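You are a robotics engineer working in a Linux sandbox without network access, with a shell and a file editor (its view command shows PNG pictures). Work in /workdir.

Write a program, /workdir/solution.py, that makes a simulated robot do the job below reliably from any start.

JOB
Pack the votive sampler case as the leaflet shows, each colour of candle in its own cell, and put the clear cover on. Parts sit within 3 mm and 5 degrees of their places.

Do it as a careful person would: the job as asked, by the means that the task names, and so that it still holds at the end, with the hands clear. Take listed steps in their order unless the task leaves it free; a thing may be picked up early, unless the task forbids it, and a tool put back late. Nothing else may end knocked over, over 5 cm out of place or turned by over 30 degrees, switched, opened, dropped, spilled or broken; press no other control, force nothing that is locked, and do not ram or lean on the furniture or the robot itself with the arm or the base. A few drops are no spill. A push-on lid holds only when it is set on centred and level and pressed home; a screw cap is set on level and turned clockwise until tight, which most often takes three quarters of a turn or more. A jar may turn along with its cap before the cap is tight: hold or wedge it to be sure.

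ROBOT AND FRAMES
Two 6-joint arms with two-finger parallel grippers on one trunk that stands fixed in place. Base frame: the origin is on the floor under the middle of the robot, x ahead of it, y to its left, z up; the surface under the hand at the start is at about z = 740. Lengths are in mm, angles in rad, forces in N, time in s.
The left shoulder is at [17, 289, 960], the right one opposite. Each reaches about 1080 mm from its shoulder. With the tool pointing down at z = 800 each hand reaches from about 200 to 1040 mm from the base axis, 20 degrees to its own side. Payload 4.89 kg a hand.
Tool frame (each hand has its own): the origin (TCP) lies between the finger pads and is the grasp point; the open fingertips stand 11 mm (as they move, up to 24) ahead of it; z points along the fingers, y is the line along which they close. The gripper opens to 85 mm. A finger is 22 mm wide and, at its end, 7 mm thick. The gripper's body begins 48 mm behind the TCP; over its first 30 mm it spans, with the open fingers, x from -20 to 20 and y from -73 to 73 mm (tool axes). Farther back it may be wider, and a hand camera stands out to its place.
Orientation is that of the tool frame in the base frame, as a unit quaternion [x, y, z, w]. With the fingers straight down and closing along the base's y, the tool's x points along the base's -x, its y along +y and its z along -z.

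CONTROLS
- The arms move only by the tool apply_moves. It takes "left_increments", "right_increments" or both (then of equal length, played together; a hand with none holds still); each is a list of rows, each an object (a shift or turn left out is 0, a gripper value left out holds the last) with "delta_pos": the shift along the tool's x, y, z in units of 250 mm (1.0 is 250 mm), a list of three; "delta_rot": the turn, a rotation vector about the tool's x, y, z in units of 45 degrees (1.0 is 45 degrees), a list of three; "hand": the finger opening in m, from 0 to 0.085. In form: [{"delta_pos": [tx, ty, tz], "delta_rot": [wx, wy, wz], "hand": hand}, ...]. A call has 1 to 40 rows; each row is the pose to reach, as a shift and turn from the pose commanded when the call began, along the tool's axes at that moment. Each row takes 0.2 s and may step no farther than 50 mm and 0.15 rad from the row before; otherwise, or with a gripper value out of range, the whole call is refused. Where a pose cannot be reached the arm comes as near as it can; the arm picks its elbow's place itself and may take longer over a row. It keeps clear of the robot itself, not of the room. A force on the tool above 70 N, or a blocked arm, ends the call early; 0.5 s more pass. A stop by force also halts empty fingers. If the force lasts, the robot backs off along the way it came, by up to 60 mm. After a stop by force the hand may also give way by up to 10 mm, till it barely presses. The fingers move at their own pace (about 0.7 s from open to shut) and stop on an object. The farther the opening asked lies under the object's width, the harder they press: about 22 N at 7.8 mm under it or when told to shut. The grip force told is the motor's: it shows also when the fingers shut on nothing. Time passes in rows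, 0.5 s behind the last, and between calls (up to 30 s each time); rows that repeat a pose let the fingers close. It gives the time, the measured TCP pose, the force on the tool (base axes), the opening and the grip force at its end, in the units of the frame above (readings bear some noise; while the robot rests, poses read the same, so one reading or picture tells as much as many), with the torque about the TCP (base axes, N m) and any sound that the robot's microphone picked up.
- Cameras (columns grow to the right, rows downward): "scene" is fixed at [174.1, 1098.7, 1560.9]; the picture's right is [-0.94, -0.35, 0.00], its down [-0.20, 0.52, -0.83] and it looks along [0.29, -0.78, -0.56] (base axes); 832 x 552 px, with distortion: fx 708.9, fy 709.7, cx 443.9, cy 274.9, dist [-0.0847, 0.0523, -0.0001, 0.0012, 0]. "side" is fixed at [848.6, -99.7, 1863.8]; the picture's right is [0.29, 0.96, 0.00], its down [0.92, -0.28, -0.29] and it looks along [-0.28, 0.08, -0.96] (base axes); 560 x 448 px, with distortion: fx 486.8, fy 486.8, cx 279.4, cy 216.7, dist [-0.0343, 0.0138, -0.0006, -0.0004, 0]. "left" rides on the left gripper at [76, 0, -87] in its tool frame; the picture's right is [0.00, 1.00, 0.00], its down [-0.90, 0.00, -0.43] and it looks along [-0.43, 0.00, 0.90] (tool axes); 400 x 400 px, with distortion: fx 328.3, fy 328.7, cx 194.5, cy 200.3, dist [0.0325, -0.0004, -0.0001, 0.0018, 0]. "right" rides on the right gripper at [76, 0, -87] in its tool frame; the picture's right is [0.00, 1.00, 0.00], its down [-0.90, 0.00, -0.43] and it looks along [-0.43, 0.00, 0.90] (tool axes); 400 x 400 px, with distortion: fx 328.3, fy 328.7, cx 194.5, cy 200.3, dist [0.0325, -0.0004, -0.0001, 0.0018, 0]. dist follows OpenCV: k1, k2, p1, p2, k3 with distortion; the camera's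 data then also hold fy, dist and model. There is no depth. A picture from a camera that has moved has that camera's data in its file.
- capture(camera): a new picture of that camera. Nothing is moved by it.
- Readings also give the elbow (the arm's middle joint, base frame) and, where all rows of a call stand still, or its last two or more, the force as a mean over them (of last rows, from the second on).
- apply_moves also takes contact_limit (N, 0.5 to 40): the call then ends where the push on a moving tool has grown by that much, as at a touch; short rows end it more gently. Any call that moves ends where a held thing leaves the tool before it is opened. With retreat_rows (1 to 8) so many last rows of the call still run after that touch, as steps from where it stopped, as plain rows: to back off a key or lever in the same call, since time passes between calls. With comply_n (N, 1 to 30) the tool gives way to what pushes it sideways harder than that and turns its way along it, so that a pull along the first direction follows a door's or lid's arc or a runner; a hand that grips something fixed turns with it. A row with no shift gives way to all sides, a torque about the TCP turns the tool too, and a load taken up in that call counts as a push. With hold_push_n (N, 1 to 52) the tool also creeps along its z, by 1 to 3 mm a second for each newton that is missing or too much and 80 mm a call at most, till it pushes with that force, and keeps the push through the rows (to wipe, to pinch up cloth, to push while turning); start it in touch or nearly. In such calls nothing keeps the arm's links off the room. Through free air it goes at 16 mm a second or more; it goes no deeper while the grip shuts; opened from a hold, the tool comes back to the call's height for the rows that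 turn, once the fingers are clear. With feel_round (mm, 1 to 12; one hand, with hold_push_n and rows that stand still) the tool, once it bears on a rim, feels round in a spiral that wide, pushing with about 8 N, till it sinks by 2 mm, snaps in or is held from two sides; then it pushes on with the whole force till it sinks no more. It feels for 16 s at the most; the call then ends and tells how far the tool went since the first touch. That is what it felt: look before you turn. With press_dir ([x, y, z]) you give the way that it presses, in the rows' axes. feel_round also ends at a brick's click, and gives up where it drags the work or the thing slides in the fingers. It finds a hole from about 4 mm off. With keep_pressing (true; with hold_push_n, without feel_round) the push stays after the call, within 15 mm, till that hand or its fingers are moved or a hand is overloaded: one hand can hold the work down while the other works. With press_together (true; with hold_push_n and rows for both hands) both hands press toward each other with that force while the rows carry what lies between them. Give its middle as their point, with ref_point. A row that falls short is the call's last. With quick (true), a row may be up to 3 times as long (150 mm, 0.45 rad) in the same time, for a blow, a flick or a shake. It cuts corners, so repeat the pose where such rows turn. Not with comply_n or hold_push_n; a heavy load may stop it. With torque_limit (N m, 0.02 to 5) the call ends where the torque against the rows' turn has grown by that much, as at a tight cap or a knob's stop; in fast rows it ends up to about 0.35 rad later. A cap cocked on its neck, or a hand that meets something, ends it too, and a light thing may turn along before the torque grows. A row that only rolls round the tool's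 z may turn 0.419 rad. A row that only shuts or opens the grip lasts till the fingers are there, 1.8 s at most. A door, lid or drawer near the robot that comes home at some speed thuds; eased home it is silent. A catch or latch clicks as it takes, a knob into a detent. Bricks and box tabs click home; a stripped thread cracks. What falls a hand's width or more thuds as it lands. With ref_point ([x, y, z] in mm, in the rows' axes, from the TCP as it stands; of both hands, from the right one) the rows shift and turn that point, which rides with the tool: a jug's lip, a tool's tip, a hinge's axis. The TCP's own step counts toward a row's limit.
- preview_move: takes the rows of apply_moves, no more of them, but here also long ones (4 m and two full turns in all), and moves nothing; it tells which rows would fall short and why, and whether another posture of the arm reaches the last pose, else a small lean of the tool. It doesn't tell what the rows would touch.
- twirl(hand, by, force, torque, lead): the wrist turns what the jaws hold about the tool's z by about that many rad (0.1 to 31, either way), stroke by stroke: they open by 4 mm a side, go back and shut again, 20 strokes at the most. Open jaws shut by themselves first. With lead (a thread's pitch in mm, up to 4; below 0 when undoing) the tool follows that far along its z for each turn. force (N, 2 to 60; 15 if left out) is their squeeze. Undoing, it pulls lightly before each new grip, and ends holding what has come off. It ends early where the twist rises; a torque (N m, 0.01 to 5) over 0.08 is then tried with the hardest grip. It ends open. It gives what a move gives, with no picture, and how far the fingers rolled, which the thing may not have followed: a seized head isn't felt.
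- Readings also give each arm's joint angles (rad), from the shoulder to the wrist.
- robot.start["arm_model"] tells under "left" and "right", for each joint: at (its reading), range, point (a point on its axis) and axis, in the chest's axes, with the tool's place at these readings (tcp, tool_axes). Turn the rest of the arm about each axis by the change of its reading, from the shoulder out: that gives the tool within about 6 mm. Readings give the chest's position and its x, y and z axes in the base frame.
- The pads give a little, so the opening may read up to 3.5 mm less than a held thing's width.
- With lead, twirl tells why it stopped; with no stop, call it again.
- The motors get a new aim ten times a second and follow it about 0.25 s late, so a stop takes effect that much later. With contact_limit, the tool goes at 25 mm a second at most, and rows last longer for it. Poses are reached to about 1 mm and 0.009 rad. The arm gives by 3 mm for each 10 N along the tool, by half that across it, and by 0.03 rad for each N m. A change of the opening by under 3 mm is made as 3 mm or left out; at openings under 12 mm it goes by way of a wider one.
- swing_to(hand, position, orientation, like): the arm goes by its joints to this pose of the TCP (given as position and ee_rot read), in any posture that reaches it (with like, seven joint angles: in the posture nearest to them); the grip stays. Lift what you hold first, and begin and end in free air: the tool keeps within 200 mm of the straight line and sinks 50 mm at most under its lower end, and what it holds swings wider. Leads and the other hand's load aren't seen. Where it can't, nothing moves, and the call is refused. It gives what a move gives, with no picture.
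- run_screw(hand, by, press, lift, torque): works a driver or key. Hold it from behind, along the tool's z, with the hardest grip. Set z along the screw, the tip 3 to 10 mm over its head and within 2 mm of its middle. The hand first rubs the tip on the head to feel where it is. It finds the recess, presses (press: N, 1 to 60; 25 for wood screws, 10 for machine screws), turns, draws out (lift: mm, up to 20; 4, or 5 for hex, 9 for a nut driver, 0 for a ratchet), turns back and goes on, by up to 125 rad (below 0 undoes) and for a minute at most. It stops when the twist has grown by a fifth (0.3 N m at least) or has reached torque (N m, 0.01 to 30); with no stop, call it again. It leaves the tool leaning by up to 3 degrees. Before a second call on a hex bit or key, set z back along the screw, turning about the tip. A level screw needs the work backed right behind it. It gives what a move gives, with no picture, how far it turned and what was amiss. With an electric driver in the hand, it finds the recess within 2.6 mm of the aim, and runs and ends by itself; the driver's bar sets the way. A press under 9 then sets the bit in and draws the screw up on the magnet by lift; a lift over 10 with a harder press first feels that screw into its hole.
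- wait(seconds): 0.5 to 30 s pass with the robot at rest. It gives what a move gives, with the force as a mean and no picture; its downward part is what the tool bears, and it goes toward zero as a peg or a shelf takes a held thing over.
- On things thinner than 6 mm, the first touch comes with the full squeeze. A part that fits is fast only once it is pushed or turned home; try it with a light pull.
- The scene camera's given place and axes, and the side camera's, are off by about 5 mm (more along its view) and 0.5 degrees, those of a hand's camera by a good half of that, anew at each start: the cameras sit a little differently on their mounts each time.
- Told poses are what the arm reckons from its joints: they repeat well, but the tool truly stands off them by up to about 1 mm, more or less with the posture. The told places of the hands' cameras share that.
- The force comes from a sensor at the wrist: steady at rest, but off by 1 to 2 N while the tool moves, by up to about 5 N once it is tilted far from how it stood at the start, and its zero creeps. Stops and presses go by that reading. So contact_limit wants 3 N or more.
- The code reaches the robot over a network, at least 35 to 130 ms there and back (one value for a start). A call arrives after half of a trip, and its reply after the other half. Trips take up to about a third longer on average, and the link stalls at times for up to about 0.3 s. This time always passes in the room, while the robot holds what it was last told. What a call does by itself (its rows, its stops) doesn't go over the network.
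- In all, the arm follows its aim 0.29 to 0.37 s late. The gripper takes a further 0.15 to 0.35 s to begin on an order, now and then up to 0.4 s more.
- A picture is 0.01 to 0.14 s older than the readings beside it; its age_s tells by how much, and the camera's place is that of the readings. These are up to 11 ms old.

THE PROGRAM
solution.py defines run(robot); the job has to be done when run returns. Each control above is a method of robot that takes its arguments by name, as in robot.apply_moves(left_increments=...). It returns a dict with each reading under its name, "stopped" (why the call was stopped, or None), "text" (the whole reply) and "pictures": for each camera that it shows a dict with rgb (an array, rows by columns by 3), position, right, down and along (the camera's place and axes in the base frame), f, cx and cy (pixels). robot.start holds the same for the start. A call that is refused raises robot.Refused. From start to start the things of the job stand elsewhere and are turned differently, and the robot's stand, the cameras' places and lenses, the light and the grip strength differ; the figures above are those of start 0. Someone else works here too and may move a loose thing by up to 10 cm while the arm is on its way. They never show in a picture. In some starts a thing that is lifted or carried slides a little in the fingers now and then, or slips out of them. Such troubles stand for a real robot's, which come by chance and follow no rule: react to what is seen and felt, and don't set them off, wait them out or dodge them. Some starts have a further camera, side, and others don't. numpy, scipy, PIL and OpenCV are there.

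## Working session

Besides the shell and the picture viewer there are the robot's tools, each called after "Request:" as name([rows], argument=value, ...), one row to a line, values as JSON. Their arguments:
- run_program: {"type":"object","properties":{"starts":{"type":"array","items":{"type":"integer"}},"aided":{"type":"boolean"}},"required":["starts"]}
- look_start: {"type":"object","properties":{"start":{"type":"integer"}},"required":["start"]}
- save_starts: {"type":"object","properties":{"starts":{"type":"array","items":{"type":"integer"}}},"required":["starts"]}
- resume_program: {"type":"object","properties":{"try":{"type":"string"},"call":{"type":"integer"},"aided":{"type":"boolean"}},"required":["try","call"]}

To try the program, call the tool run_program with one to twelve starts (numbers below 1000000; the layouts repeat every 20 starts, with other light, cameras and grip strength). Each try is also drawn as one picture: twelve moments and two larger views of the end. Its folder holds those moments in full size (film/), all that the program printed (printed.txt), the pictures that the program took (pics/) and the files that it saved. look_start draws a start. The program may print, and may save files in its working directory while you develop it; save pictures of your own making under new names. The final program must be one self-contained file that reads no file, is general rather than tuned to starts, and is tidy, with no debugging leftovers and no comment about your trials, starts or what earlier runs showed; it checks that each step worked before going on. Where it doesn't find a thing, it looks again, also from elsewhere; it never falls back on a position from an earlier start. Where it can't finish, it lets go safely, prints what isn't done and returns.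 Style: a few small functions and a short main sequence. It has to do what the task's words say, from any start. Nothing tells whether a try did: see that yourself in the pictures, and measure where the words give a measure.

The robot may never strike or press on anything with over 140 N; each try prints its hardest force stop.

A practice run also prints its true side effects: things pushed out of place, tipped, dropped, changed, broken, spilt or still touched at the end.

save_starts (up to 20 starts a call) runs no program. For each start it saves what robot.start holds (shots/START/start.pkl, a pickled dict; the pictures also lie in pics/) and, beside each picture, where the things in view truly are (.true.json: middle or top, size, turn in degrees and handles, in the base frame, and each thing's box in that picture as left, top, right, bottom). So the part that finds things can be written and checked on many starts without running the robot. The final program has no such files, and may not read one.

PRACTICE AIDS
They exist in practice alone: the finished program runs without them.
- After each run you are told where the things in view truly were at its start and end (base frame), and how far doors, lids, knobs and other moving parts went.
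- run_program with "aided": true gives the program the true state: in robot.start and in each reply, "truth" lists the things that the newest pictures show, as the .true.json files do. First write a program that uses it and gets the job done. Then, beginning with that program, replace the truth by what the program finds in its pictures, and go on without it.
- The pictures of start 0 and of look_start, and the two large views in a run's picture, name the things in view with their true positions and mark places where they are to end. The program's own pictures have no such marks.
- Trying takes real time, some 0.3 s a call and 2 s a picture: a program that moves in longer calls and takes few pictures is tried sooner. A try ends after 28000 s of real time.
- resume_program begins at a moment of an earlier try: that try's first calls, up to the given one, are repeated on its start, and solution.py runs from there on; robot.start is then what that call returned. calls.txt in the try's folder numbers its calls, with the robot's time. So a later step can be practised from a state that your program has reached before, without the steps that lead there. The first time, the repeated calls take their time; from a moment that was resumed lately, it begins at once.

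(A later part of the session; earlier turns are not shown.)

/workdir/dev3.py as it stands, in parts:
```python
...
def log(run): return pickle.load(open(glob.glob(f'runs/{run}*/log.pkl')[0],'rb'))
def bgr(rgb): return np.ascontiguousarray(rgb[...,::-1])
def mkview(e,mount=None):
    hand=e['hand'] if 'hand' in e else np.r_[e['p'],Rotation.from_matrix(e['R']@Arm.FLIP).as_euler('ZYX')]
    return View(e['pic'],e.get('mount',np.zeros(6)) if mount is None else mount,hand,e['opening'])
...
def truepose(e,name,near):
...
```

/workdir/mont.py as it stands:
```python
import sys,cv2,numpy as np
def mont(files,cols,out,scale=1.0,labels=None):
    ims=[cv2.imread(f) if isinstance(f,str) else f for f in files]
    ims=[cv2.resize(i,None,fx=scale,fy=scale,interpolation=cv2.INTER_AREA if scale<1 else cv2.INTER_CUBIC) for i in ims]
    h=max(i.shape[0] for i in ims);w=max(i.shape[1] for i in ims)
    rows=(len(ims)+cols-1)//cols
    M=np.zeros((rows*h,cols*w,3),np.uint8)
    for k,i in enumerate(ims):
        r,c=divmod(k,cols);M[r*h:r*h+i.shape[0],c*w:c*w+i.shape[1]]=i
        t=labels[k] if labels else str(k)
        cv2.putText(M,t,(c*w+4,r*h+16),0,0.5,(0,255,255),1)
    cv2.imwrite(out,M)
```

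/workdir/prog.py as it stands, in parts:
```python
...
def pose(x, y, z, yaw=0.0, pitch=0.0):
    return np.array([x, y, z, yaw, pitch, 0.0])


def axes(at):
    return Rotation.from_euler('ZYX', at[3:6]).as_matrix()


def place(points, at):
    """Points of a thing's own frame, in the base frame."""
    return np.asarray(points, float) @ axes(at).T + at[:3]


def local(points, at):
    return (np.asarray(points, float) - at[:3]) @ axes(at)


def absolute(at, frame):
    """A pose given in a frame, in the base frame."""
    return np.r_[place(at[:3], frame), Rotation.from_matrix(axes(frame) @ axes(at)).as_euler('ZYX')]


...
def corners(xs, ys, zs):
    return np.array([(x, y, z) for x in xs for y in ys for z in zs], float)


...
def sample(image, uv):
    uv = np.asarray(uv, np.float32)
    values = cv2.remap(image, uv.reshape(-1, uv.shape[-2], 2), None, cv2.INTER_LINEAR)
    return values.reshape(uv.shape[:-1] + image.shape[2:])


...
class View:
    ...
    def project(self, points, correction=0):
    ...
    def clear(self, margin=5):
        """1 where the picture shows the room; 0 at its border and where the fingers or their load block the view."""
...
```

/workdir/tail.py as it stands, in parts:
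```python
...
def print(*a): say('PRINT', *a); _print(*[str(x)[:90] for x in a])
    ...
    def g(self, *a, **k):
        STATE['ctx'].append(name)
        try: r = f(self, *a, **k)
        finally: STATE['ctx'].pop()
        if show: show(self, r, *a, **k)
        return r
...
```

View /workdir/v/a.png

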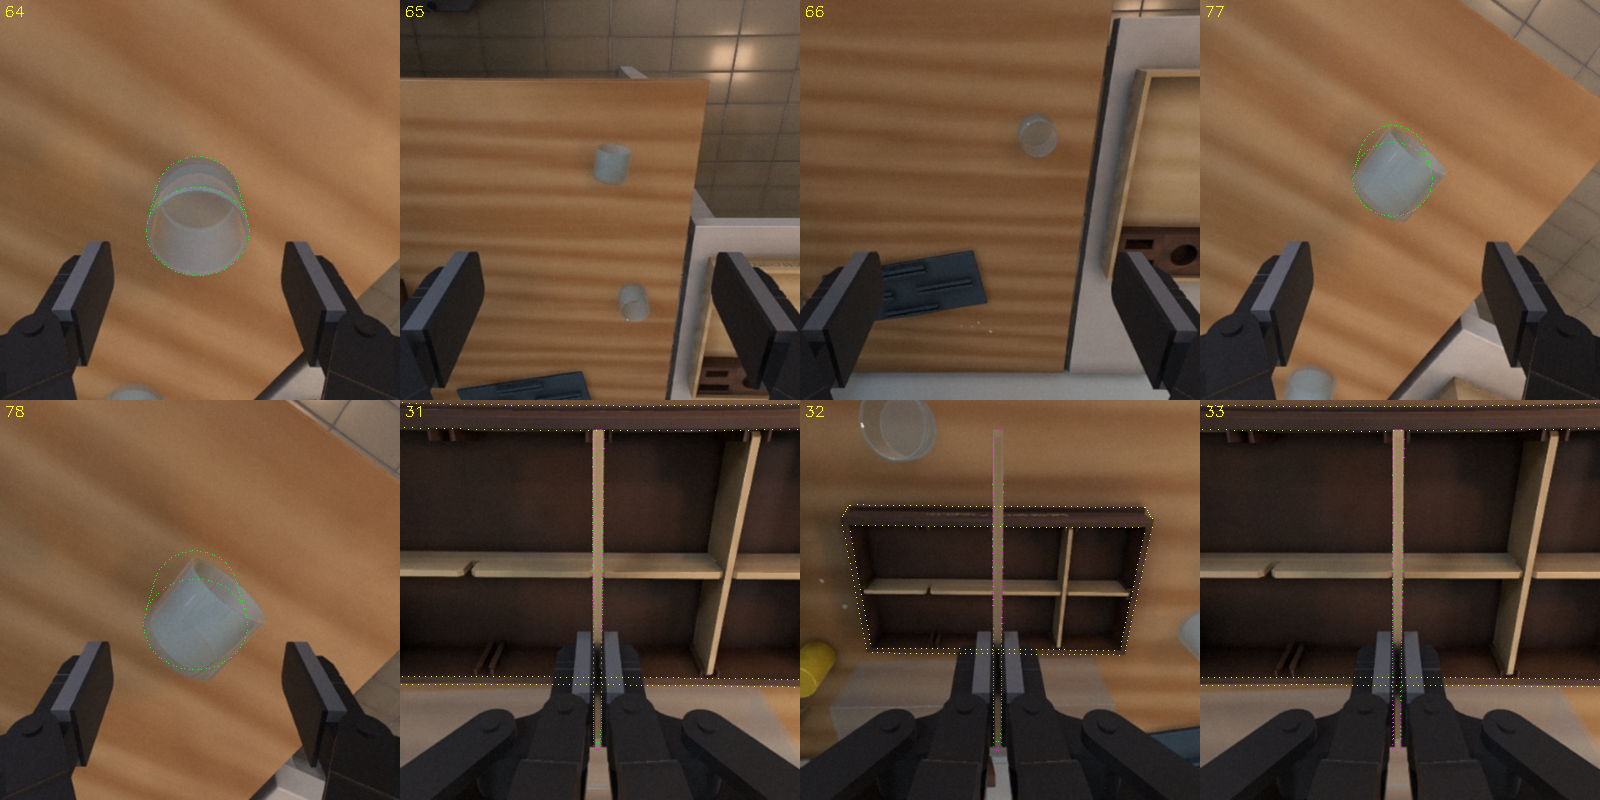

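Request:
run_program(starts=[42,43,45,48,49,50,51,52,53,54,55,56], aided=true)

```text
start 42: the program ran to its end; ended at 1024 s after 644 calls; force stops 0; side effects: none; picture: runs/013_start42/film.png
truly, at the start (base frame, mm): sampler case middle [513.0, -113.0, 757.0], turned -8.0 degrees; long divider middle [860.0, 338.0, 760.0], turned -72.0 degrees; short divider middle [801.0, 388.0, 760.0], turned -72.0 degrees; short divider middle [842.0, 262.0, 760.0], turned -72.0 degrees; short divider middle [784.0, 313.0, 760.0], turned -72.0 degrees; votive glass middle [499.0, 48.0, 760.0], turned 21.0 degrees; votive candle middle [533.0, -313.0, 767.0], turned -28.0 degrees; votive glass middle [587.0, 288.0, 760.0], turned -169.0 degrees; votive candle middle [661.0, -313.0, 767.0], turned 36.0 degrees; votive glass middle [643.0, 93.0, 760.0], turned 69.0 degrees; votive candle middle [680.0, -450.0, 767.0], turned -132.0 degrees; votive glass middle [533.0, 194.0, 760.0], turned 43.0 degrees; votive candle middle [763.0, -224.0, 767.0], turned 174.0 degrees; votive glass middle [505.0, 364.0, 760.0], turned -169.0 degrees; votive candle middle [702.0, -235.0, 767.0], turned 98.0 degrees; votive glass middle [684.0, 343.0, 760.0], turned 159.0 degrees
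truly, at the end (base frame, mm): sampler case middle [513.0, -113.0, 757.0], turned -8.0 degrees; long divider middle [513.0, -113.0, 759.0], turned -8.0 degrees; short divider middle [572.0, -122.0, 759.0], turned -98.0 degrees; short divider middle [455.0, -105.0, 759.0], turned -98.0 degrees; short divider middle [513.0, -113.0, 759.0], turned -98.0 degrees; votive glass middle [430.0, -70.0, 765.0], turned -3.0 degrees; votive candle middle [430.0, -71.0, 777.0], turned 9.0 degrees; votive glass middle [606.0, -96.0, 765.0], turned 138.0 degrees; votive candle middle [489.0, -80.0, 777.0], turned 73.0 degrees; votive glass middle [488.0, -80.0, 765.0], turned 31.0 degrees; votive candle middle [547.0, -88.0, 777.0], turned -65.0 degrees; votive glass middle [548.0, -88.0, 765.0], turned 5.0 degrees; votive candle middle [606.0, -97.0, 777.0], turned -149.0 degrees; votive glass middle [422.0, -129.0, 765.0], turned 123.0 degrees; votive candle middle [422.0, -129.0, 777.0], turned 135.0 degrees; votive glass middle [479.0, -137.0, 765.0], turned 106.0 degrees
Setback: the short divider does not go in
The case is packed and covered.

start 43: the program ran to its end; ended at 1030 s after 677 calls; force stops 0; side effects: none; picture: runs/013_start43/film.png
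truly, at the start (base frame, mm): sampler case middle [601.0, 10.0, 757.0], turned -90.0 degrees; long divider middle [864.0, 343.0, 760.0], turned -79.0 degrees; short divider middle [812.0, 400.0, 760.0], turned -79.0 degrees; short divider middle [838.0, 271.0, 760.0], turned -79.0 degrees; short divider middle [786.0, 328.0, 760.0], turned -79.0 degrees; votive glass middle [486.0, 186.0, 760.0], turned -178.0 degrees; votive candle middle [649.0, -430.0, 767.0], turned -54.0 degrees; votive glass middle [459.0, 428.0, 760.0], turned 56.0 degrees; votive candle middle [648.0, -249.0, 767.0], turned 58.0 degrees; votive glass middle [580.0, 221.0, 760.0], turned 51.0 degrees; votive candle middle [676.0, -173.0, 767.0], turned -68.0 degrees; votive glass middle [693.0, 261.0, 760.0], turned 171.0 degrees; votive candle middle [482.0, -401.0, 767.0], turned -5.0 degrees; votive glass middle [381.0, 252.0, 760.0], turned -122.0 degrees; votive candle middle [426.0, -210.0, 767.0], turned -102.0 degrees; votive glass middle [689.0, 358.0, 760.0], turned 62.0 degrees
truly, at the end (base frame, mm): sampler case middle [602.0, 10.0, 757.0], turned -90.0 degrees; long divider middle [602.0, 10.0, 759.0], turned -90.0 degrees; short divider middle [602.0, -49.0, 759.0], turned -179.0 degrees; short divider middle [601.0, 69.0, 759.0], turned 0.0 degrees; short divider middle [602.0, 10.0, 759.0], turned 0.0 degrees; votive glass middle [630.0, 99.0, 765.0], turned 153.0 degrees; votive candle middle [630.0, 98.0, 777.0], turned 9.0 degrees; votive glass middle [572.0, 39.0, 765.0], turned -5.0 degrees; votive candle middle [630.0, 39.0, 777.0], turned 104.0 degrees; votive glass middle [631.0, 40.0, 765.0], turned 6.0 degrees; votive candle middle [631.0, -20.0, 777.0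], turned -37.0 degrees; votive glass middle [631.0, -19.0, 765.0], turned 127.0 degrees; votive candle middle [632.0, -79.0, 777.0], turned 56.0 degrees; votive glass middle [632.0, -77.0, 765.0], turned -151.0 degrees; votive candle middle [572.0, 97.0, 777.0], turned -72.0 degrees; votive glass middle [571.0, 98.0, 765.0], turned 16.0 degrees
Setback: the left arm stopped: stopped in row 5 (left hand): the held thing left the tool; the comm
Setback: the glass is not where it was
The case is packed and covered.

start 45: the program ran to its end; ended at 1056 s after 655 calls; force stops 0; side effects: none; picture: runs/013_start45/film.png
truly, at the start (base frame, mm): sampler case middle [551.0, 10.0, 757.0], turned -90.0 degrees; long divider middle [771.0, 362.0, 760.0], turned -96.0 degrees; short divider middle [739.0, 432.0, 760.0], turned -96.0 degrees; short divider middle [725.0, 301.0, 760.0], turned -96.0 degrees; short divider middle [692.0, 371.0, 760.0], turned -96.0 degrees; votive glass middle [479.0, 342.0, 760.0], turned -131.0 degrees; votive candle middle [571.0, -533.0, 767.0], turned 46.0 degrees; votive glass middle [581.0, 312.0, 760.0], turned -154.0 degrees; votive candle middle [632.0, -189.0, 767.0], turned 130.0 degrees; votive glass middle [582.0, 410.0, 760.0], turned 151.0 degrees; votive candle middle [567.0, -432.0, 767.0], turned -64.0 degrees; votive glass middle [458.0, 182.0, 760.0], turned -90.0 degrees; votive candle middle [723.0, -186.0, 767.0], turned 128.0 degrees; votive glass middle [608.0, 203.0, 760.0], turned 116.0 degrees; votive candle middle [428.0, 9.0, 767.0], turned -147.0 degrees; votive glass middle [738.0, 191.0, 760.0], turned -72.0 degrees
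truly, at the end (base frame, mm): sampler case middle [552.0, 9.0, 757.0], turned -90.0 degrees; long divider middle [552.0, 8.0, 759.0], turned 90.0 degrees; short divider middle [553.0, -51.0, 759.0], turned -179.0 degrees; short divider middle [552.0, 67.0, 759.0], turned -180.0 degrees; short divider middle [553.0, 9.0, 759.0], turned -179.0 degrees; votive glass middle [522.0, 97.0, 765.0], turned 168.0 degrees; votive candle middle [581.0, 98.0, 777.0], turned 170.0 degrees; votive glass middle [583.0, -80.0, 765.0], turned 165.0 degrees; votive candle middle [582.0, 38.0, 777.0], turned 161.0 degrees; votive glass middle [522.0, 38.0, 765.0], turned 96.0 degrees; votive candle middle [582.0, -21.0, 777.0], turned -3.0 degrees; votive glass middle [581.0, 97.0, 765.0], turned -119.0 degrees; votive candle middle [582.0, -80.0, 777.0], turned 159.0 degrees; votive glass middle [581.0, 39.0, 765.0], turned 87.0 degrees; votive candle middle [521.0, 97.0, 777.0], turned -161.0 degrees; votive glass middle [582.0, -20.0, 765.0], turned -27.0 degrees
Setback: the left arm stopped: stopped in row 5 (left hand): the held thing left the tool; the comm
The case is packed and covered.

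start 48: the program ran to its end; ended at 885 s after 523 calls; force stops 0; side effects: none; picture: runs/013_start48/film.png
truly, at the start (base frame, mm): sampler case middle [557.0, -30.0, 757.0], turned -89.0 degrees; long divider middle [748.0, 278.0, 760.0], turned -91.0 degrees; short divider middle [709.0, 345.0, 760.0], turned -91.0 degrees; short divider middle [707.0, 213.0, 760.0], turned -91.0 degrees; short divider middle [668.0, 279.0, 760.0], turned -91.0 degrees; votive glass middle [422.0, 47.0, 760.0], turned 143.0 degrees; votive candle middle [552.0, -420.0, 767.0], turned 179.0 degrees; votive glass middle [450.0, 161.0, 760.0], turned -16.0 degrees; votive candle middle [632.0, -255.0, 767.0], turned 82.0 degrees; votive glass middle [592.0, 272.0, 760.0], turned 137.0 degrees; votive candle middle [719.0, -400.0, 767.0], turned -117.0 degrees; votive glass middle [404.0, 286.0, 760.0], turned -61.0 degrees; votive candle middle [560.0, -230.0, 767.0], turned 73.0 degrees; votive glass middle [871.0, 254.0, 760.0], turned 103.0 degrees; votive candle middle [362.0, -95.0, 767.0], turned -13.0 degrees; votive glass middle [463.0, 364.0, 760.0], turned 16.0 degrees
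truly, at the end (base frame, mm): sampler case middle [557.0, -31.0, 757.0], turned -89.0 degrees; long divider middle [557.0, -31.0, 759.0], turned -89.0 degrees; short divider middle [558.0, -90.0, 759.0], turned -179.0 degrees; short divider middle [556.0, 28.0, 759.0], turned 1.0 degrees; short divider middle [557.0, -31.0, 759.0], turned -179.0 degrees; votive glass middle [585.0, 59.0, 765.0], turned 129.0 degrees; votive candle middle [585.0, 57.0, 777.0], turned -120.0 degrees; votive glass middle [586.0, -2.0, 765.0], turned -45.0 degrees; votive candle middle [586.0, 0.0, 777.0], turned 128.0 degrees; votive glass middle [586.0, -60.0, 765.0], turned 93.0 degrees; votive candle middle [587.0, -60.0, 777.0], turned -56.0 degrees; votive glass middle [587.0, -119.0, 765.0], turned -105.0 degrees; votive candle middle [588.0, -119.0, 777.0], turned 119.0 degrees; votive glass middle [525.0, 58.0, 765.0], turned 59.0 degrees; votive candle middle [525.0, 56.0, 777.0], turned 3.0 degrees; votive glass middle [526.0, -2.0, 765.0], turned -43.0 degrees
The case is packed and covered.

start 49: the program ran to its end; ended at 1097 s after 698 calls; force stops 0; side effects: none; picture: runs/013_start49/film.png
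truly, at the start (base frame, mm): sampler case middle [594.0, 46.0, 757.0], turned -167.0 degrees; long divider middle [873.0, 278.0, 760.0], turned -92.0 degrees; short divider middle [835.0, 345.0, 760.0], turned -92.0 degrees; short divider middle [831.0, 213.0, 760.0], turned -92.0 degrees; short divider middle [793.0, 280.0, 760.0], turned -92.0 degrees; votive glass middle [615.0, 180.0, 760.0], turned -3.0 degrees; votive candle middle [658.0, -408.0, 767.0], turned 171.0 degrees; votive glass middle [959.0, 216.0, 760.0], turned 28.0 degrees; votive candle middle [489.0, -261.0, 767.0], turned -175.0 degrees; votive glass middle [825.0, 480.0, 760.0], turned 130.0 degrees; votive candle middle [874.0, -366.0, 767.0], turned 115.0 degrees; votive glass middle [527.0, 227.0, 760.0], turned 27.0 degrees; votive candle middle [774.0, -467.0, 767.0], turned 139.0 degrees; votive glass middle [687.0, 363.0, 760.0], turned -67.0 degrees; votive candle middle [818.0, -197.0, 767.0], turned -84.0 degrees; votive glass middle [554.0, 349.0, 760.0], turned -71.0 degrees
truly, at the end (base frame, mm): sampler case middle [594.0, 45.0, 757.0], turned -167.0 degrees; long divider middle [594.0, 45.0, 759.0], turned 13.0 degrees; short divider middle [537.0, 32.0, 759.0], turned 103.0 degrees; short divider middle [595.0, 45.0, 759.0], turned -77.0 degrees; short divider middle [652.0, 58.0, 759.0], turned 103.0 degrees; votive glass middle [688.0, 36.0, 765.0], turned -20.0 degrees; votive candle middle [688.0, 36.0, 777.0], turned -117.0 degrees; votive glass middle [616.0, 80.0, 765.0], turned 11.0 degrees; votive candle middle [630.0, 23.0, 777.0], turned -117.0 degrees; votive glass middle [559.0, 67.0, 765.0], turned 83.0 degrees; votive candle middle [571.0, 10.0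, 777.0], turned 173.0 degrees; votive glass middle [630.0, 24.0, 765.0], turned -2.0 degrees; votive candle middle [515.0, -3.0, 777.0], turned -104.0 degrees; votive glass middle [514.0, -3.0, 765.0], turned -98.0 degrees; votive candle middle [674.0, 93.0, 777.0], turned -26.0 degrees; votive glass middle [675.0, 94.0, 765.0], turned -103.0 degrees
Setback: the left arm stopped: stopped in row 4 (left hand): the held thing left the tool; the comm
Setback: the left arm stopped: stopped in row 4 (left hand): the held thing left the tool; the comm
Setback: the jar is not where it was
The case is packed and covered.

start 50: the program ran to its end; ended at 1100 s after 704 calls; force stops 0; side effects: none; picture: runs/013_start50/film.png
truly, at the start (base frame, mm): sampler case middle [494.0, 2.0, 757.0], turned 152.0 degrees; long divider middle [859.0, 270.0, 760.0], turned -90.0 degrees; short divider middle [819.0, 336.0, 760.0], turned -90.0 degrees; short divider middle [819.0, 204.0, 760.0], turned -90.0 degrees; short divider middle [779.0, 270.0, 760.0], turned -90.0 degrees; votive glass middle [920.0, 280.0, 760.0], turned 173.0 degrees; votive candle middle [449.0, -431.0, 767.0], turned 4.0 degrees; votive glass middle [645.0, 254.0, 760.0], turned 11.0 degrees; votive candle middle [661.0, -368.0, 767.0], turned 44.0 degrees; votive glass middle [680.0, 426.0, 760.0], turned -48.0 degrees; votive candle middle [524.0, -422.0, 767.0], turned 128.0 degrees; votive glass middle [672.0, 178.0, 760.0], turned -163.0 degrees; votive candle middle [535.0, -577.0, 767.0], turned -60.0 degrees; votive glass middle [506.0, 395.0, 760.0], turned -109.0 degrees; votive candle middle [490.0, -159.0, 767.0], turned -174.0 degrees; votive glass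 middle [594.0, 347.0, 760.0], turned -104.0 degrees
truly, at the end (base frame, mm): sampler case middle [495.0, 0.0, 757.0], turned 153.0 degrees; long divider middle [495.0, 1.0, 759.0], turned -27.0 degrees; short divider middle [548.0, -27.0, 759.0], turned 63.0 degrees; short divider middle [443.0, 28.0, 759.0], turned -117.0 degrees; short divider middle [495.0, 0.0, 759.0], turned 63.0 degrees; votive glass middle [403.0, 15.0, 765.0], turned 102.0 degrees; votive candle middle [430.0, 68.0, 777.0], turned 37.0 degrees; votive glass middle [484.0, 40.0, 765.0], turned -62.0 degrees; votive candle middle [483.0, 40.0, 777.0], turned 77.0 degrees; votive glass middle [456.0, -12.0, 765.0], turned -135.0 degrees; votive candle middle [536.0, 12.0, 777.0], turned 161.0 degrees; votive glass middle [430.0, 67.0, 765.0], turned 139.0 degrees; votive candle middle [588.0, -14.0, 777.0], turned 2.0 degrees; votive glass middle [588.0, -14.0, 765.0], turned 167.0 degrees; votive candle middle [404.0, 15.0, 777.0], turned -173.0 degrees; votive glass middle [535.0, 13.0, 765.0], turned -175.0 degrees
Setback: the left arm stopped: stopped in row 4 (left hand): the held thing left the tool; the comm
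Setback: the right arm stopped: stopped in row 8 (right hand): the held thing left the tool; the co
Setback: the cover is not where it was
Setback: the cover has moved
Not packed: cover

start 51: the program ran to its end; ended at 751 s after 488 calls; force stops 0; side effects: none; picture: runs/013_start51/film.png
truly, at the start (base frame, mm): sampler case middle [464.0, -100.0, 757.0], turned 5.0 degrees; long divider middle [761.0, 208.0, 760.0], turned -97.0 degrees; short divider middle [729.0, 279.0, 760.0], turned -97.0 degrees; short divider middle [714.0, 148.0, 760.0], turned -97.0 degrees; short divider middle [682.0, 218.0, 760.0], turned -97.0 degrees; votive glass middle [419.0, 293.0, 760.0], turned -2.0 degrees; votive candle middle [533.0, -602.0, 767.0], turned 52.0 degrees; votive glass middle [589.0, 425.0, 760.0], turned 129.0 degrees; votive candle middle [624.0, -476.0, 767.0], turned -48.0 degrees; votive glass middle [435.0, 49.0, 760.0], turned 62.0 degrees; votive candle middle [385.0, -278.0, 767.0], turned 84.0 degrees; votive glass middle [499.0, 413.0, 760.0], turned 81.0 degrees; votive candle middle [518.0, -304.0, 767.0], turned 70.0 degrees; votive glass middle [601.0, 68.0, 760.0], turned -119.0 degrees; votive candle middle [576.0, -242.0, 767.0], turned -91.0 degrees; votive glass middle [347.0, 35.0, 760.0], turned 164.0 degrees
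truly, at the end (base frame, mm): sampler case middle [466.0, -102.0, 757.0], turned 4.0 degrees; long divider middle [466.0, -103.0, 759.0], turned 4.0 degrees; short divider middle [728.0, 279.0, 760.0], turned -97.0 degrees; short divider middle [525.0, -98.0, 759.0], turned -86.0 degrees; short divider middle [651.0, 218.0, 741.0], turned -96.0 degrees; votive glass middle [419.0, 293.0, 760.0], turned -2.0 degrees; votive candle middle [533.0, -602.0, 767.0], turned 52.0 degrees; votive glass middle [589.0, 425.0, 760.0], turned 129.0 degrees; votive candle middle [624.0, -476.0, 767.0], turned -48.0 degrees; votive glass middle [435.0, 49.0, 760.0], turned 62.0 degrees; votive candle middle [385.0, -278.0, 767.0], turned 84.0 degrees; votive glass middle [499.0, 413.0, 760.0], turned 81.0 degrees; votive candle middle [518.0, -304.0, 767.0], turned 70.0 degrees; votive glass middle [601.0, 68.0, 760.0], turned -119.0 degrees; votive candle middle [576.0, -242.0, 767.0], turned -91.0 degrees; votive glass middle [347.0, 35.0, 760.0], turned 164.0 degrees
Setback: the short divider has moved
Setback: the left arm stopped: stopped in row 5 (left hand): the held thing left the tool; the comm
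Setback: the short divider is not where it was
Setback: the short divider is not where it was
Not packed: short divider, short divider, glass, glass, glass, glass, glass, glass, glass,

start 52: the program ran to its end; ended at 947 s after 579 calls; force stops 0; side effects: none; picture: runs/013_start52/film.png
truly, at the start (base frame, mm): sampler case middle [428.0, -15.0, 757.0], turned 151.0 degrees; long divider middle [765.0, 288.0, 760.0], turned -90.0 degrees; short divider middle [726.0, 354.0, 760.0], turned -90.0 degrees; short divider middle [725.0, 222.0, 760.0], turned -90.0 degrees; short divider middle [685.0, 288.0, 760.0], turned -90.0 degrees; votive glass middle [399.0, 308.0, 760.0], turned 17.0 degrees; votive candle middle [539.0, -225.0, 767.0], turned -37.0 degrees; votive glass middle [593.0, 213.0, 760.0], turned 163.0 degrees; votive candle middle [576.0, -387.0, 767.0], turned -94.0 degrees; votive glass middle [577.0, 296.0, 760.0], turned -104.0 degrees; votive candle middle [622.0, -312.0, 767.0], turned 46.0 degrees; votive glass middle [506.0, 393.0, 760.0], turned 160.0 degrees; votive candle middle [462.0, -200.0, 767.0], turned 130.0 degrees; votive glass middle [437.0, 215.0, 760.0], turned 176.0 degrees; votive candle middle [659.0, -228.0, 767.0], turned 158.0 degrees; votive glass middle [877.0, 365.0, 760.0], turned -164.0 degrees
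truly, at the end (base frame, mm): sampler case middle [430.0, -17.0, 757.0], turned 150.0 degrees; long divider middle [430.0, -17.0, 759.0], turned -29.0 degrees; short divider middle [481.0, -47.0, 759.0], turned 60.0 degrees; short divider middle [379.0, 12.0, 759.0], turned -120.0 degrees; short divider middle [430.0, -17.0, 759.0], turned 60.0 degrees; votive glass middle [471.0, -6.0, 765.0], turned -57.0 degrees; votive candle middle [367.0, 52.0, 777.0], turned -22.0 degrees; votive glass middle [522.0, -34.0, 765.0], turned 104.0 degrees; votive candle middle [419.0, 23.0, 777.0], turned -64.0 degrees; votive glass middle [339.0, 1.0, 765.0], turned -179.0 degrees; votive candle middle [470.0, -6.0, 777.0], turned 60.0 degrees; votive glass middle [390.0, -28.0, 765.0], turned 71.0 degrees; votive candle middle [522.0, -35.0, 777.0], turned 130.0 degrees; votive glass middle [368.0, 53.0, 765.0], turned 117.0 degrees; votive candle middle [338.0, 1.0, 777.0], turned 128.0 degrees; votive glass middle [441.0, -57.0, 765.0], turned 122.0 degrees
The case is packed and covered.

start 53: the program ran to its end; ended at 930 s after 569 calls; force stops 0; side effects: none; picture: runs/013_start53/film.png
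truly, at the start (base frame, mm): sampler case middle [513.0, -74.0, 757.0], turned -162.0 degrees; long divider middle [802.0, 204.0, 760.0], turned -95.0 degrees; short divider middle [768.0, 273.0, 760.0], turned -95.0 degrees; short divider middle [757.0, 142.0, 760.0], turned -95.0 degrees; short divider middle [722.0, 211.0, 760.0], turned -95.0 degrees; votive glass middle [587.0, 87.0, 760.0], turned -120.0 degrees; votive candle middle [548.0, -420.0, 767.0], turned 55.0 degrees; votive glass middle [669.0, 444.0, 760.0], turned 142.0 degrees; votive candle middle [618.0, -440.0, 767.0], turned 138.0 degrees; votive glass middle [571.0, 163.0, 760.0], turned -180.0 degrees; votive candle middle [668.0, -283.0, 767.0], turned -44.0 degrees; votive glass middle [449.0, 78.0, 760.0], turned -145.0 degrees; votive candle middle [545.0, -532.0, 767.0], turned -120.0 degrees; votive glass middle [561.0, 248.0, 760.0], turned -174.0 degrees; votive candle middle [757.0, -308.0, 767.0], turned 105.0 degrees; votive glass middle [878.0, 260.0, 760.0], turned 45.0 degrees
truly, at the end (base frame, mm): sampler case middle [513.0, -74.0, 757.0], turned -162.0 degrees; long divider middle [513.0, -74.0, 759.0], turned 18.0 degrees; short divider middle [458.0, -92.0, 759.0], turned 108.0 degrees; short divider middle [514.0, -74.0, 759.0], turned -72.0 degrees; short divider middle [570.0, -56.0, 759.0], turned 108.0 degrees; votive glass middle [606.0, -75.0, 765.0], turned -132.0 degrees; votive candle middle [607.0, -76.0, 777.0], turned 133.0 degrees; votive glass middle [476.0, -55.0, 765.0], turned 100.0 degrees; votive candle middle [550.0, -93.0, 777.0], turned -144.0 degrees; votive glass middle [494.0, -110.0, 765.0], turned 168.0 degrees; votive candle middle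 [494.0, -112.0, 777.0], turned 18.0 degrees; votive glass middle [550.0, -92.0, 765.0], turned -142.0 degrees; votive candle middle [438.0, -130.0, 777.0], turned -27.0 degrees; votive glass middle [438.0, -129.0, 765.0], turned 158.0 degrees; votive candle middle [589.0, -19.0, 777.0], turned 167.0 degrees; votive glass middle [531.0, -37.0, 765.0], turned 18.0 degrees
The case is packed and covered.

start 54: the program ran to its end; ended at 942 s after 576 calls; force stops 0; side effects: none; picture: runs/013_start54/film.png
truly, at the start (base frame, mm): sampler case middle [550.0, -9.0, 757.0], turned -3.0 degrees; long divider middle [898.0, 308.0, 760.0], turned -87.0 degrees; short divider middle [855.0, 372.0, 760.0], turned -87.0 degrees; short divider middle [861.0, 240.0, 760.0], turned -87.0 degrees; short divider middle [818.0, 305.0, 760.0], turned -87.0 degrees; votive glass middle [691.0, 128.0, 760.0], turned -146.0 degrees; votive candle middle [731.0, -250.0, 767.0], turned -100.0 degrees; votive glass middle [574.0, 401.0, 760.0], turned 82.0 degrees; votive candle middle [748.0, -164.0, 767.0], turned 149.0 degrees; votive glass middle [608.0, 301.0, 760.0], turned -11.0 degrees; votive candle middle [838.0, -168.0, 767.0], turned 169.0 degrees; votive glass middle [582.0, 229.0, 760.0], turned -9.0 degrees; votive candle middle [631.0, -380.0, 767.0], turned -13.0 degrees; votive glass middle [744.0, 352.0, 760.0], turned -125.0 degrees; votive candle middle [487.0, -285.0, 767.0], turned -168.0 degrees; votive glass middle [987.0, 209.0, 760.0], turned -105.0 degrees
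truly, at the end (base frame, mm): sampler case middle [551.0, -9.0, 757.0], turned -3.0 degrees; long divider middle [551.0, -9.0, 759.0], turned -3.0 degrees; short divider middle [610.0, -13.0, 759.0], turned 87.0 degrees; short divider middle [492.0, -6.0, 759.0], turned -93.0 degrees; short divider middle [551.0, -9.0, 759.0], turned 87.0 degrees; votive glass middle [464.0, 26.0, 765.0], turned -179.0 degrees; votive candle middle [464.0, 26.0, 777.0], turned -58.0 degrees; votive glass middle [519.0, -36.0, 765.0], turned 18.0 degrees; votive candle middle [522.0, 22.0, 777.0], turned 175.0 degrees; votive glass middle [582.0, 19.0, 765.0], turned -59.0 degrees; votive candle middle [581.0, 18.0, 777.0], turned -149.0 degrees; votive glass middle [522.0, 22.0, 765.0], turned -73.0 degrees; votive candle middle [640.0, 15.0, 777.0], turned 43.0 degrees; votive glass middle [460.0, -33.0, 765.0], turned -173.0 degrees; votive candle middle [460.0, -33.0, 777.0], turned -127.0 degrees; votive glass middle [640.0, 16.0, 765.0], turned -94.0 degrees
The case is packed and covered.

start 55: the program ran to its end; ended at 873 s after 535 calls; force stops 0; side effects: none; picture: runs/013_start55/film.png
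truly, at the start (base frame, mm): sampler case middle [556.0, 22.0, 757.0], turned -85.0 degrees; long divider middle [730.0, 304.0, 760.0], turned -85.0 degrees; short divider middle [684.0, 366.0, 760.0], turned -85.0 degrees; short divider middle [696.0, 235.0, 760.0], turned -85.0 degrees; short divider middle [650.0, 296.0, 760.0], turned -85.0 degrees; votive glass middle [404.0, 38.0, 760.0], turned 136.0 degrees; votive candle middle [701.0, -236.0, 767.0], turned -8.0 degrees; votive glass middle [497.0, 231.0, 760.0], turned -140.0 degrees; votive candle middle [536.0, -200.0, 767.0], turned -173.0 degrees; votive glass middle [848.0, 237.0, 760.0], turned 159.0 degrees; votive candle middle [635.0, -217.0, 767.0], turned 133.0 degrees; votive glass middle [482.0, 552.0, 760.0], turned -153.0 degrees; votive candle middle [687.0, -358.0, 767.0], turned -180.0 degrees; votive glass middle [810.0, 379.0, 760.0], turned 100.0 degrees; votive candle middle [493.0, -335.0, 767.0], turned 24.0 degrees; votive glass middle [544.0, 323.0, 760.0], turned -159.0 degrees
truly, at the end (base frame, mm): sampler case middle [556.0, 22.0, 757.0], turned -85.0 degrees; long divider middle [556.0, 22.0, 759.0], turned -85.0 degrees; short divider middle [561.0, -37.0, 759.0], turned -175.0 degrees; short divider middle [551.0, 80.0, 759.0], turned 5.0 degrees; short divider middle [556.0, 22.0, 759.0], turned 5.0 degrees; votive glass middle [577.0, 113.0, 765.0], turned 127.0 degrees; votive candle middle [578.0, 113.0, 777.0], turned 41.0 degrees; votive glass middle [582.0, 54.0, 765.0], turned 179.0 degrees; votive candle middle [583.0, 54.0, 777.0], turned -138.0 degrees; votive glass middle [524.0, 50.0, 765.0], turned 149.0 degrees; votive candle middle [589.0,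 -6.0, 777.0], turned -178.0 degrees; votive glass middle [529.0, -11.0, 765.0], turned 138.0 degrees; votive candle middle [594.0, -64.0, 777.0], turned -130.0 degrees; votive glass middle [520.0, 107.0, 765.0], turned 59.0 degrees; votive candle middle [520.0, 107.0, 777.0], turned 74.0 degrees; votive glass middle [593.0, -64.0, 765.0], turned 161.0 degrees
The case is packed and covered.

start 56: the program ran to its end; ended at 1736 s after 1128 calls; force stops 0; side effects: none; picture: runs/013_start56/film.png
truly, at the start (base frame, mm): sampler case middle [538.0, -34.0, 757.0], turned -1.0 degrees; long divider middle [809.0, 320.0, 760.0], turned -90.0 degrees; short divider middle [769.0, 386.0, 760.0], turned -90.0 degrees; short divider middle [769.0, 254.0, 760.0], turned -90.0 degrees; short divider middle [729.0, 320.0, 760.0], turned -90.0 degrees; votive glass middle [527.0, 209.0, 760.0], turned 46.0 degrees; votive candle middle [700.0, -283.0, 767.0], turned -81.0 degrees; votive glass middle [598.0, 317.0, 760.0], turned -107.0 degrees; votive candle middle [550.0, -424.0, 767.0], turned -87.0 degrees; votive glass middle [613.0, 196.0, 760.0], turned 14.0 degrees; votive candle middle [464.0, -178.0, 767.0], turned -47.0 degrees; votive glass middle [423.0, 206.0, 760.0], turned -56.0 degrees; votive candle middle [597.0, -347.0, 767.0], turned 133.0 degrees; votive glass middle [550.0, 432.0, 760.0], turned 36.0 degrees; votive candle middle [487.0, 134.0, 767.0], turned 162.0 degrees; votive glass middle [981.0, 283.0, 760.0], turned -61.0 degrees
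truly, at the end (base frame, mm): sampler case middle [536.0, -3.0, 757.0], turned 2.0 degrees; long divider middle [536.0, -3.0, 759.0], turned 2.0 degrees; short divider middle [769.0, 386.0, 760.0], turned -90.0 degrees; short divider middle [477.0, -4.0, 759.0], turned 92.0 degrees; short divider middle [537.0, -2.0, 774.0], turned 92.0 degrees; votive glass middle [527.0, 209.0, 760.0], turned 46.0 degrees; votive candle middle [700.0, -283.0, 767.0], turned -81.0 degrees; votive glass middle [598.0, 317.0, 760.0], turned -107.0 degrees; votive candle middle [550.0, -424.0, 767.0], turned -87.0 degrees; votive glass middle [613.0, 196.0, 760.0], turned 14.0 degrees; votive candle middle [464.0, -178.0, 767.0], turned -47.0 degrees; votive glass middle [423.0, 206.0, 760.0], turned -56.0 degrees; votive candle middle [597.0, -347.0, 767.0], turned 133.0 degrees; votive glass middle [550.0, 432.0, 760.0], turned 36.0 degrees; votive candle middle [487.0, 134.0, 767.0], turned 162.0 degrees; votive glass middle [981.0, 283.0, 760.0], turned -61.0 degrees
Setback: the short divider does not sit right
Setback: the short divider does not sit right
Setback: the short divider does not sit right
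Setback: the short divider does not sit right
Not packed: short divider, short divider, glass, glass, glass, glass, glass, glass, glass,
```

```bash
cd /workdir && for r in runs/013*; do echo == $r; grep -E -B1 'STOP' $r/trace.txt | grep -v '^--' | sed 's/stopped in //; s/; the commanded pose is now the measured one//' | cut -c1-170; grep -E 'PRINT Setback|False' $r/trace.txt | grep -v 'arm stopped' | cut -c1-100 | head -4; done
```

```text
== runs/013_start42
 362 c224 PRINT Setback: the short divider does not go in
== runs/013_start43
 170 c106    feel 0.0  F[ 0.3 -0.2  0. ]
 173 c108 !! STOP ['pack', 'pick'] row 5 (left hand): the held thing left the tool [] (841.3 248.8 858.0 | -78.9 0.1 -0.2) 0.0
 499 c323 PRINT Setback: the glass is not where it was
== runs/013_start45
 537 c326    feel 0.1  F[ 0.1  0.1 -0.2]
 540 c328 !! STOP ['pack', 'pick'] row 5 (left hand): the held thing left the tool [] (478.8 341.9 866.9 | 14.8 -0.2 -0.0) 34.6
 201 c118 seated long divider False [-0.2 -0. ]
== runs/013_start48
== runs/013_start49
 210 c125 picked short divider left (829.9 191.6 858.6 | -91.5 -0.1 -0.4) 2.9
 212 c126 !! STOP ['pack', 'insert'] row 4 (left hand): the held thing left the tool [] (788.8 173.9 937.0 | -88.9 -0.2 -0.1) 0.0
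 417 c254 picked glass left (526.6 226.9 867.0 | 0.3 -0.1 0.3) 44.8
 419 c255 !! STOP ['pack', 'insert'] row 4 (left hand): the held thing left the tool ['heard: thud'] (538.2 170.1 938.8 | -11.5 0.3 0.2) 36.0
 961 c611 PRINT Setback: the jar is not where it was
== runs/013_start50
 232 c144    feel -0.4  F[0.4 0.3 0.4]
 235 c146 !! STOP ['pack', 'pick'] row 4 (left hand): the held thing left the tool [] (778.2 291.4 857.4 | 90.2 0.0 -0.2) 0.0
 973 c614 picked cover right (781.3 -4.7 913.7 | 85.9 -0.0 -0.2) 13.7
 975 c615 !! STOP ['pack', 'insert'] row 8 (right hand): the held thing left the tool [] (655.1 4.2 940.0 | 41.0 0.3 0.2) 4.3
1038 c660 PRINT Setback: the cover is not where it was
1099 c704 PRINT Setback: the cover has moved
== runs/013_start51
 606 c395    feel 0.8  F[-0.2  0.5  0.2]
 610 c397 !! STOP ['pack', 'pick'] row 5 (left hand): the held thing left the tool [] (682.9 238.3 858.5 | 83.5 0.1 0.1) 0.0
 234 c147 seated short divider False [ 0.4 -1. ]
 317 c201 seated short divider False [-0.2 -0.1]
 393 c254 seated short divider False [0.2 0. ]
 402 c261 PRINT Setback: the short divider has moved
== runs/013_start52
== runs/013_start53
== runs/013_start54
== runs/013_start55
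== runs/013_start56
 193 c118 seated long divider False [0.1 0. ]
 397 c239 seated short divider False [ 0.4 -0.2]
 475 c288 seated short divider False [-0.5 -0.1]
 556 c343 seated short divider False [ 0.3 -0.2]
```

```bash
cd /workdir && OMP_NUM_THREADS=1 python3 -c "
from dev3 import *
ims=[];labs=[]
for run in ('012_start47','012_start44','013_start49','013_start56'):
    l=log(run); T=[t for t in l[13]['truth'] if t['name']=='sampler case'][0]; at=pose(*T['centre'][:2],740,np.radians(T['yaw']))
    for sgn in (-1,1):
        c=place((0,62.5*sgn,20),at); n=axes(at)[:,1]*sgn
        best=None
        for e in l[:60]:
            v=mkview(e); d=v.eye-c; uv=v.project(place(corners((-60,60),(62.5*sgn,),(6,33)),at))
            if (uv<5).any() or (uv>395).any() or sample(v.clear(),uv).mean()<.7: continue
            s=(d@n)/np.linalg.norm(d)**2
            if best is None or s>best[0]: best=(s,v)
        X,Z=np.meshgrid(np.arange(-100,100,.3)*-sgn,np.arange(40,-4,-.3))
        uv=best[1].project(place(np.dstack([X,0*X+62.5*sgn,Z]),at))
        ims.append(np.clip(bgr(sample(best[1].rgb,uv))*1.8,0,255).astype(np.uint8)); labs.append('%s yaw %d side %d'%(run,T['yaw'],sgn))
mont(ims,2,'v/a.png',labels=labs)"
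```

```text
(no output)
```

View /workdir/v/a.png

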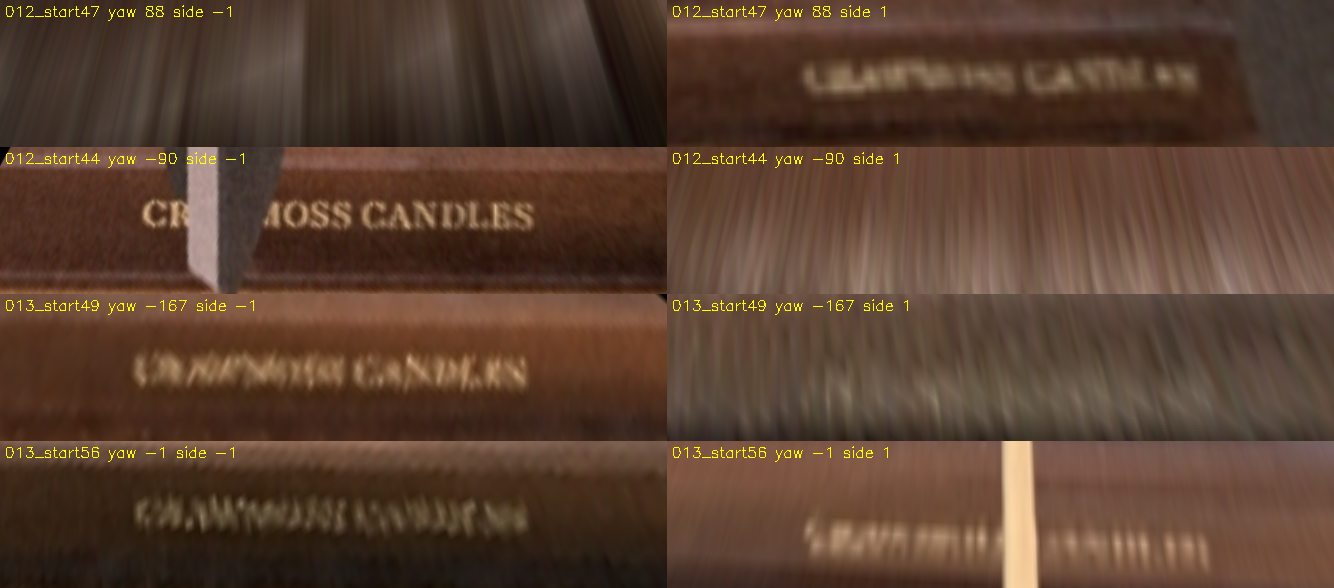

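```bash
cd /workdir && cat > t_slip.py <<'EOF'
from dev3 import *
import sys
for d in sorted(sum([glob.glob(f'runs/{a}*') for a in sys.argv[1:]],[])):
    l=log(d[5:]); last=None
    for e in l:
        if e['load'] and e['truth']:
            name,hold=e['load']; g=absolute(hold,e['hand']); t=truepose(e,name,g)
            if t is None: continue
            dd=(t[0][:3]-g[:3])@axes(pose(0,0,0,e['hand'][3]))
            if (t[1]>=2 or abs(dd[2])>1.6 or abs(dd[0])>2) and e['tag'].endswith('insert'):
                key=(name,t[1],round(dd[2]))
                if key!=last: print(d[5:],e['n'],name,'true-assumed',dd.round(1),'tilt',t[1],'open',e['opening'],[ '%.2f'%f['q'] for f in e['fits'][:2]], 'slid fit',np.r_[local(e['fits'][1]['at'][:3],g),np.degrees(e['fits'][1]['at'][4]-g[4])].round(1))
                last=key
EOF
OMP_NUM_THREADS=1 python3 t_slip.py 012 013 | head -70
```

```text
012_start47 30 short divider true-assumed [ 1.   0.6 -2. ] tilt 2 open 2.9 ['0.93', '0.94'] slid fit [-0.8  0.   4.4  1.3]
012_start47 31 short divider true-assumed [ 2.1  0.  -4.1] tilt 4 open 2.9 ['1.00', '1.00'] slid fit [ 0.5  0.1  2.6 -0.8]
013_start43 89 glass true-assumed [-0.9  0.1 -4.3] tilt 0 open 44.4 ['0.54', '0.90'] slid fit [ 0.3 -0.1 -4.4 -0.4]
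013_start45 22 long divider true-assumed [ 0.5 -0.1 -3.9] tilt 3 open 2.9 ['0.82', '0.83'] slid fit [-1.1  0.3 -1.5  3.6]
013_start45 23 long divider true-assumed [-0.1 -0.6 -7.3] tilt 7 open 2.9 ['0.74', '0.89'] slid fit [-2.1 -0.4 -7.   7.2]
013_start45 26 long divider true-assumed [ 1.7  0.1 13.9] tilt 7 open 2.9 ['0.49', '0.73'] slid fit [-0.5  0.4 17.4  6.6]
013_start45 27 long divider true-assumed [ 0.8  0.5 13.3] tilt 7 open 2.9 ['0.59', '0.93'] slid fit [-1.2  0.2 16.3  6.6]
013_start45 39 short divider true-assumed [ 0.  -0.8 -2.9] tilt 4 open 2.9 ['0.94', '1.00'] slid fit [ 0.9 -0.1  0.6 -3. ]
013_start50 22 long divider true-assumed [ 0.6 -0.3 -3.9] tilt 5 open 2.9 ['1.00', '1.00'] slid fit [-1.   0.   1.8  1.8]
013_start50 23 long divider true-assumed [ 1.  -0.7 -4.6] tilt 5 open 2.9 ['1.00', '1.00'] slid fit [-0.8 -0.5  2.   1.9]
013_start50 26 short divider true-assumed [ 1.3  0.  -3.4] tilt 4 open 2.9 ['0.87', '0.85'] slid fit [ 2.  -0.3  0.9 -4.7]
013_start50 28 short divider true-assumed [ 1.3  0.3 -2.9] tilt 5 open 2.9 ['0.83', '0.87'] slid fit [ 1.1 -0.4  1.  -4.7]
013_start50 29 short divider true-assumed [ 1.4  1.  -3.7] tilt 6 open 2.9 ['0.98', '1.00'] slid fit [ 0.8  0.4 -2.2 -2.7]
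013_start51 26 short divider true-assumed [ 1.2  0.2 -2.6] tilt 5 open 2.7 ['0.88', '0.89'] slid fit [ 0.9 -1.1  3.2 -1.9]
013_start51 27 short divider true-assumed [ 1.1  1.7 -3. ] tilt 4 open 2.7 ['0.98', '0.98'] slid fit [ 1.   0.4  3.7 -2.2]
013_start51 28 short divider true-assumed [ 1.9  0.6 -4. ] tilt 9 open 2.7 ['0.90', '0.92'] slid fit [ 1.7 -0.3  1.7 -3.5]
013_start51 32 short divider true-assumed [-4.6  0.1 16. ] tilt 13 open 2.7 ['0.64', '0.76'] slid fit [-6.9  0.4 19.1  8.4]
013_start51 36 short divider true-assumed [-3.9  0.1 16.1] tilt 15 open 2.7 ['0.67', '0.74'] slid fit [-6.8  0.4 18.6 10.4]
013_start51 37 short divider true-assumed [-4.6 -0.9 15.5] tilt 15 open 2.7 ['0.61', '0.83'] slid fit [-6.2 -0.3 21.9  8.6]
013_start51 54 short divider true-assumed [ 1.6  0.1 14.8] tilt 14 open 2.7 ['0.62', '0.75'] slid fit [-0.3  0.4 20.8  6.4]
013_start51 59 short divider true-assumed [ 1.3 -0.2 -1.6] tilt 1 open 2.7 ['0.95', '0.97'] slid fit [ 0.9  0.2 -0.8  0.7]
013_start56 28 long divider true-assumed [ 1.  -0.  13.2] tilt 6 open 2.7 ['0.44', '0.82'] slid fit [-1.  -0.3 14.   7.4]
013_start56 40 short divider true-assumed [-0.8  0.1 15.3] tilt 14 open 2.7 ['0.71', '0.71'] slid fit [ 4.4 -0.2 12.1 -4.1]
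013_start56 44 short divider true-assumed [-0.2  0.2 15.7] tilt 15 open 2.7 ['0.71', '0.70'] slid fit [6.8 0.  5.5 6.2]
013_start56 45 short divider true-assumed [-0.2 -0.4 15.4] tilt 14 open 2.7 ['0.85', '0.79'] slid fit [ 1.  -0.4 10.6 -4.5]
013_start56 48 short divider true-assumed [-1.   0.2 15.5] tilt 15 open 2.7 ['0.68', '0.70'] slid fit [ 4.4 -0.  12.1 -4.5]
013_start56 49 short divider true-assumed [-0.7 -0.4 15.3] tilt 14 open 2.7 ['0.82', '0.81'] slid fit [ 1.7  0.1 11.6 -6.4]
013_start56 64 short divider true-assumed [-1.  -0.3 14.4] tilt 14 open 2.7 ['0.75', '0.75'] slid fit [-4.8 -0.1 11.1 -4.9]
013_start56 65 short divider true-assumed [-1.4  0.6 14.6] tilt 14 open 2.7 ['0.88', '0.79'] slid fit [ 2.1 -0.1 11.1 -5.3]
013_start56 72 short divider true-assumed [-0.8 -0.8 14.9] tilt 15 open 2.7 ['0.65', '0.71'] slid fit [-4.7 -0.4 11.4 -3.6]
013_start56 76 short divider true-assumed [-0.3  0.  14.7] tilt 14 open 2.7 ['0.75', '0.72'] slid fit [ 1.6 -0.4 11.2 -3.7]
013_start56 92 short divider true-assumed [-1.  -0.6 15.6] tilt 15 open 2.7 ['0.67', '0.71'] slid fit [ 4.4 -0.  11.8 -3.4]
013_start56 93 short divider true-assumed [ 0.2 -0.6 14.9] tilt 14 open 2.7 ['0.89', '0.81'] slid fit [ 1.8 -0.4 11.2 -5.4]
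013_start56 100 short divider true-assumed [-0.5  0.5 15.8] tilt 15 open 2.7 ['0.73', '0.71'] slid fit [ 1.3 -0.3 10.4 -1.4]
013_start56 101 short divider true-assumed [-0.5 -0.  15. ] tilt 15 open 2.7 ['0.89', '0.80'] slid fit [ 1.3  0.3 11.9 -6.1]
013_start56 105 short divider true-assumed [-0.7  0.1 15.2] tilt 14 open 2.7 ['0.87', '0.87'] slid fit [ 1.2 -0.1 11.3 -5.3]
013_start56 120 short divider true-assumed [-0.3  0.  14.9] tilt 15 open 2.7 ['0.71', '0.82'] slid fit [ 7.2  0.   4.7 10. ]
013_start56 121 short divider true-assumed [-0.3 -0.  14.8] tilt 14 open 2.7 ['0.84', '0.80'] slid fit [ 1.5 -0.  11.9 -6.4]
013_start56 124 short divider true-assumed [-0.6 -0.3 15.2] tilt 15 open 2.7 ['0.71', '0.76'] slid fit [ 7.2 -0.2  6.2  6.8]
013_start56 125 short divider true-assumed [-0.  -0.  15.3] tilt 14 open 2.7 ['0.85', '0.80'] slid fit [ 1.9  0.2 12.1 -6.6]
013_start56 128 short divider true-assumed [-0.4  0.2 15.6] tilt 14 open 2.7 ['0.81', '0.72'] slid fit [ 1.8 -0.3 11.7 -3.2]
013_start56 129 short divider true-assumed [-0.4 -0.1 15.2] tilt 14 open 2.7 ['0.84', '0.78'] slid fit [ 1.6  0.2 12.1 -6.2]
```

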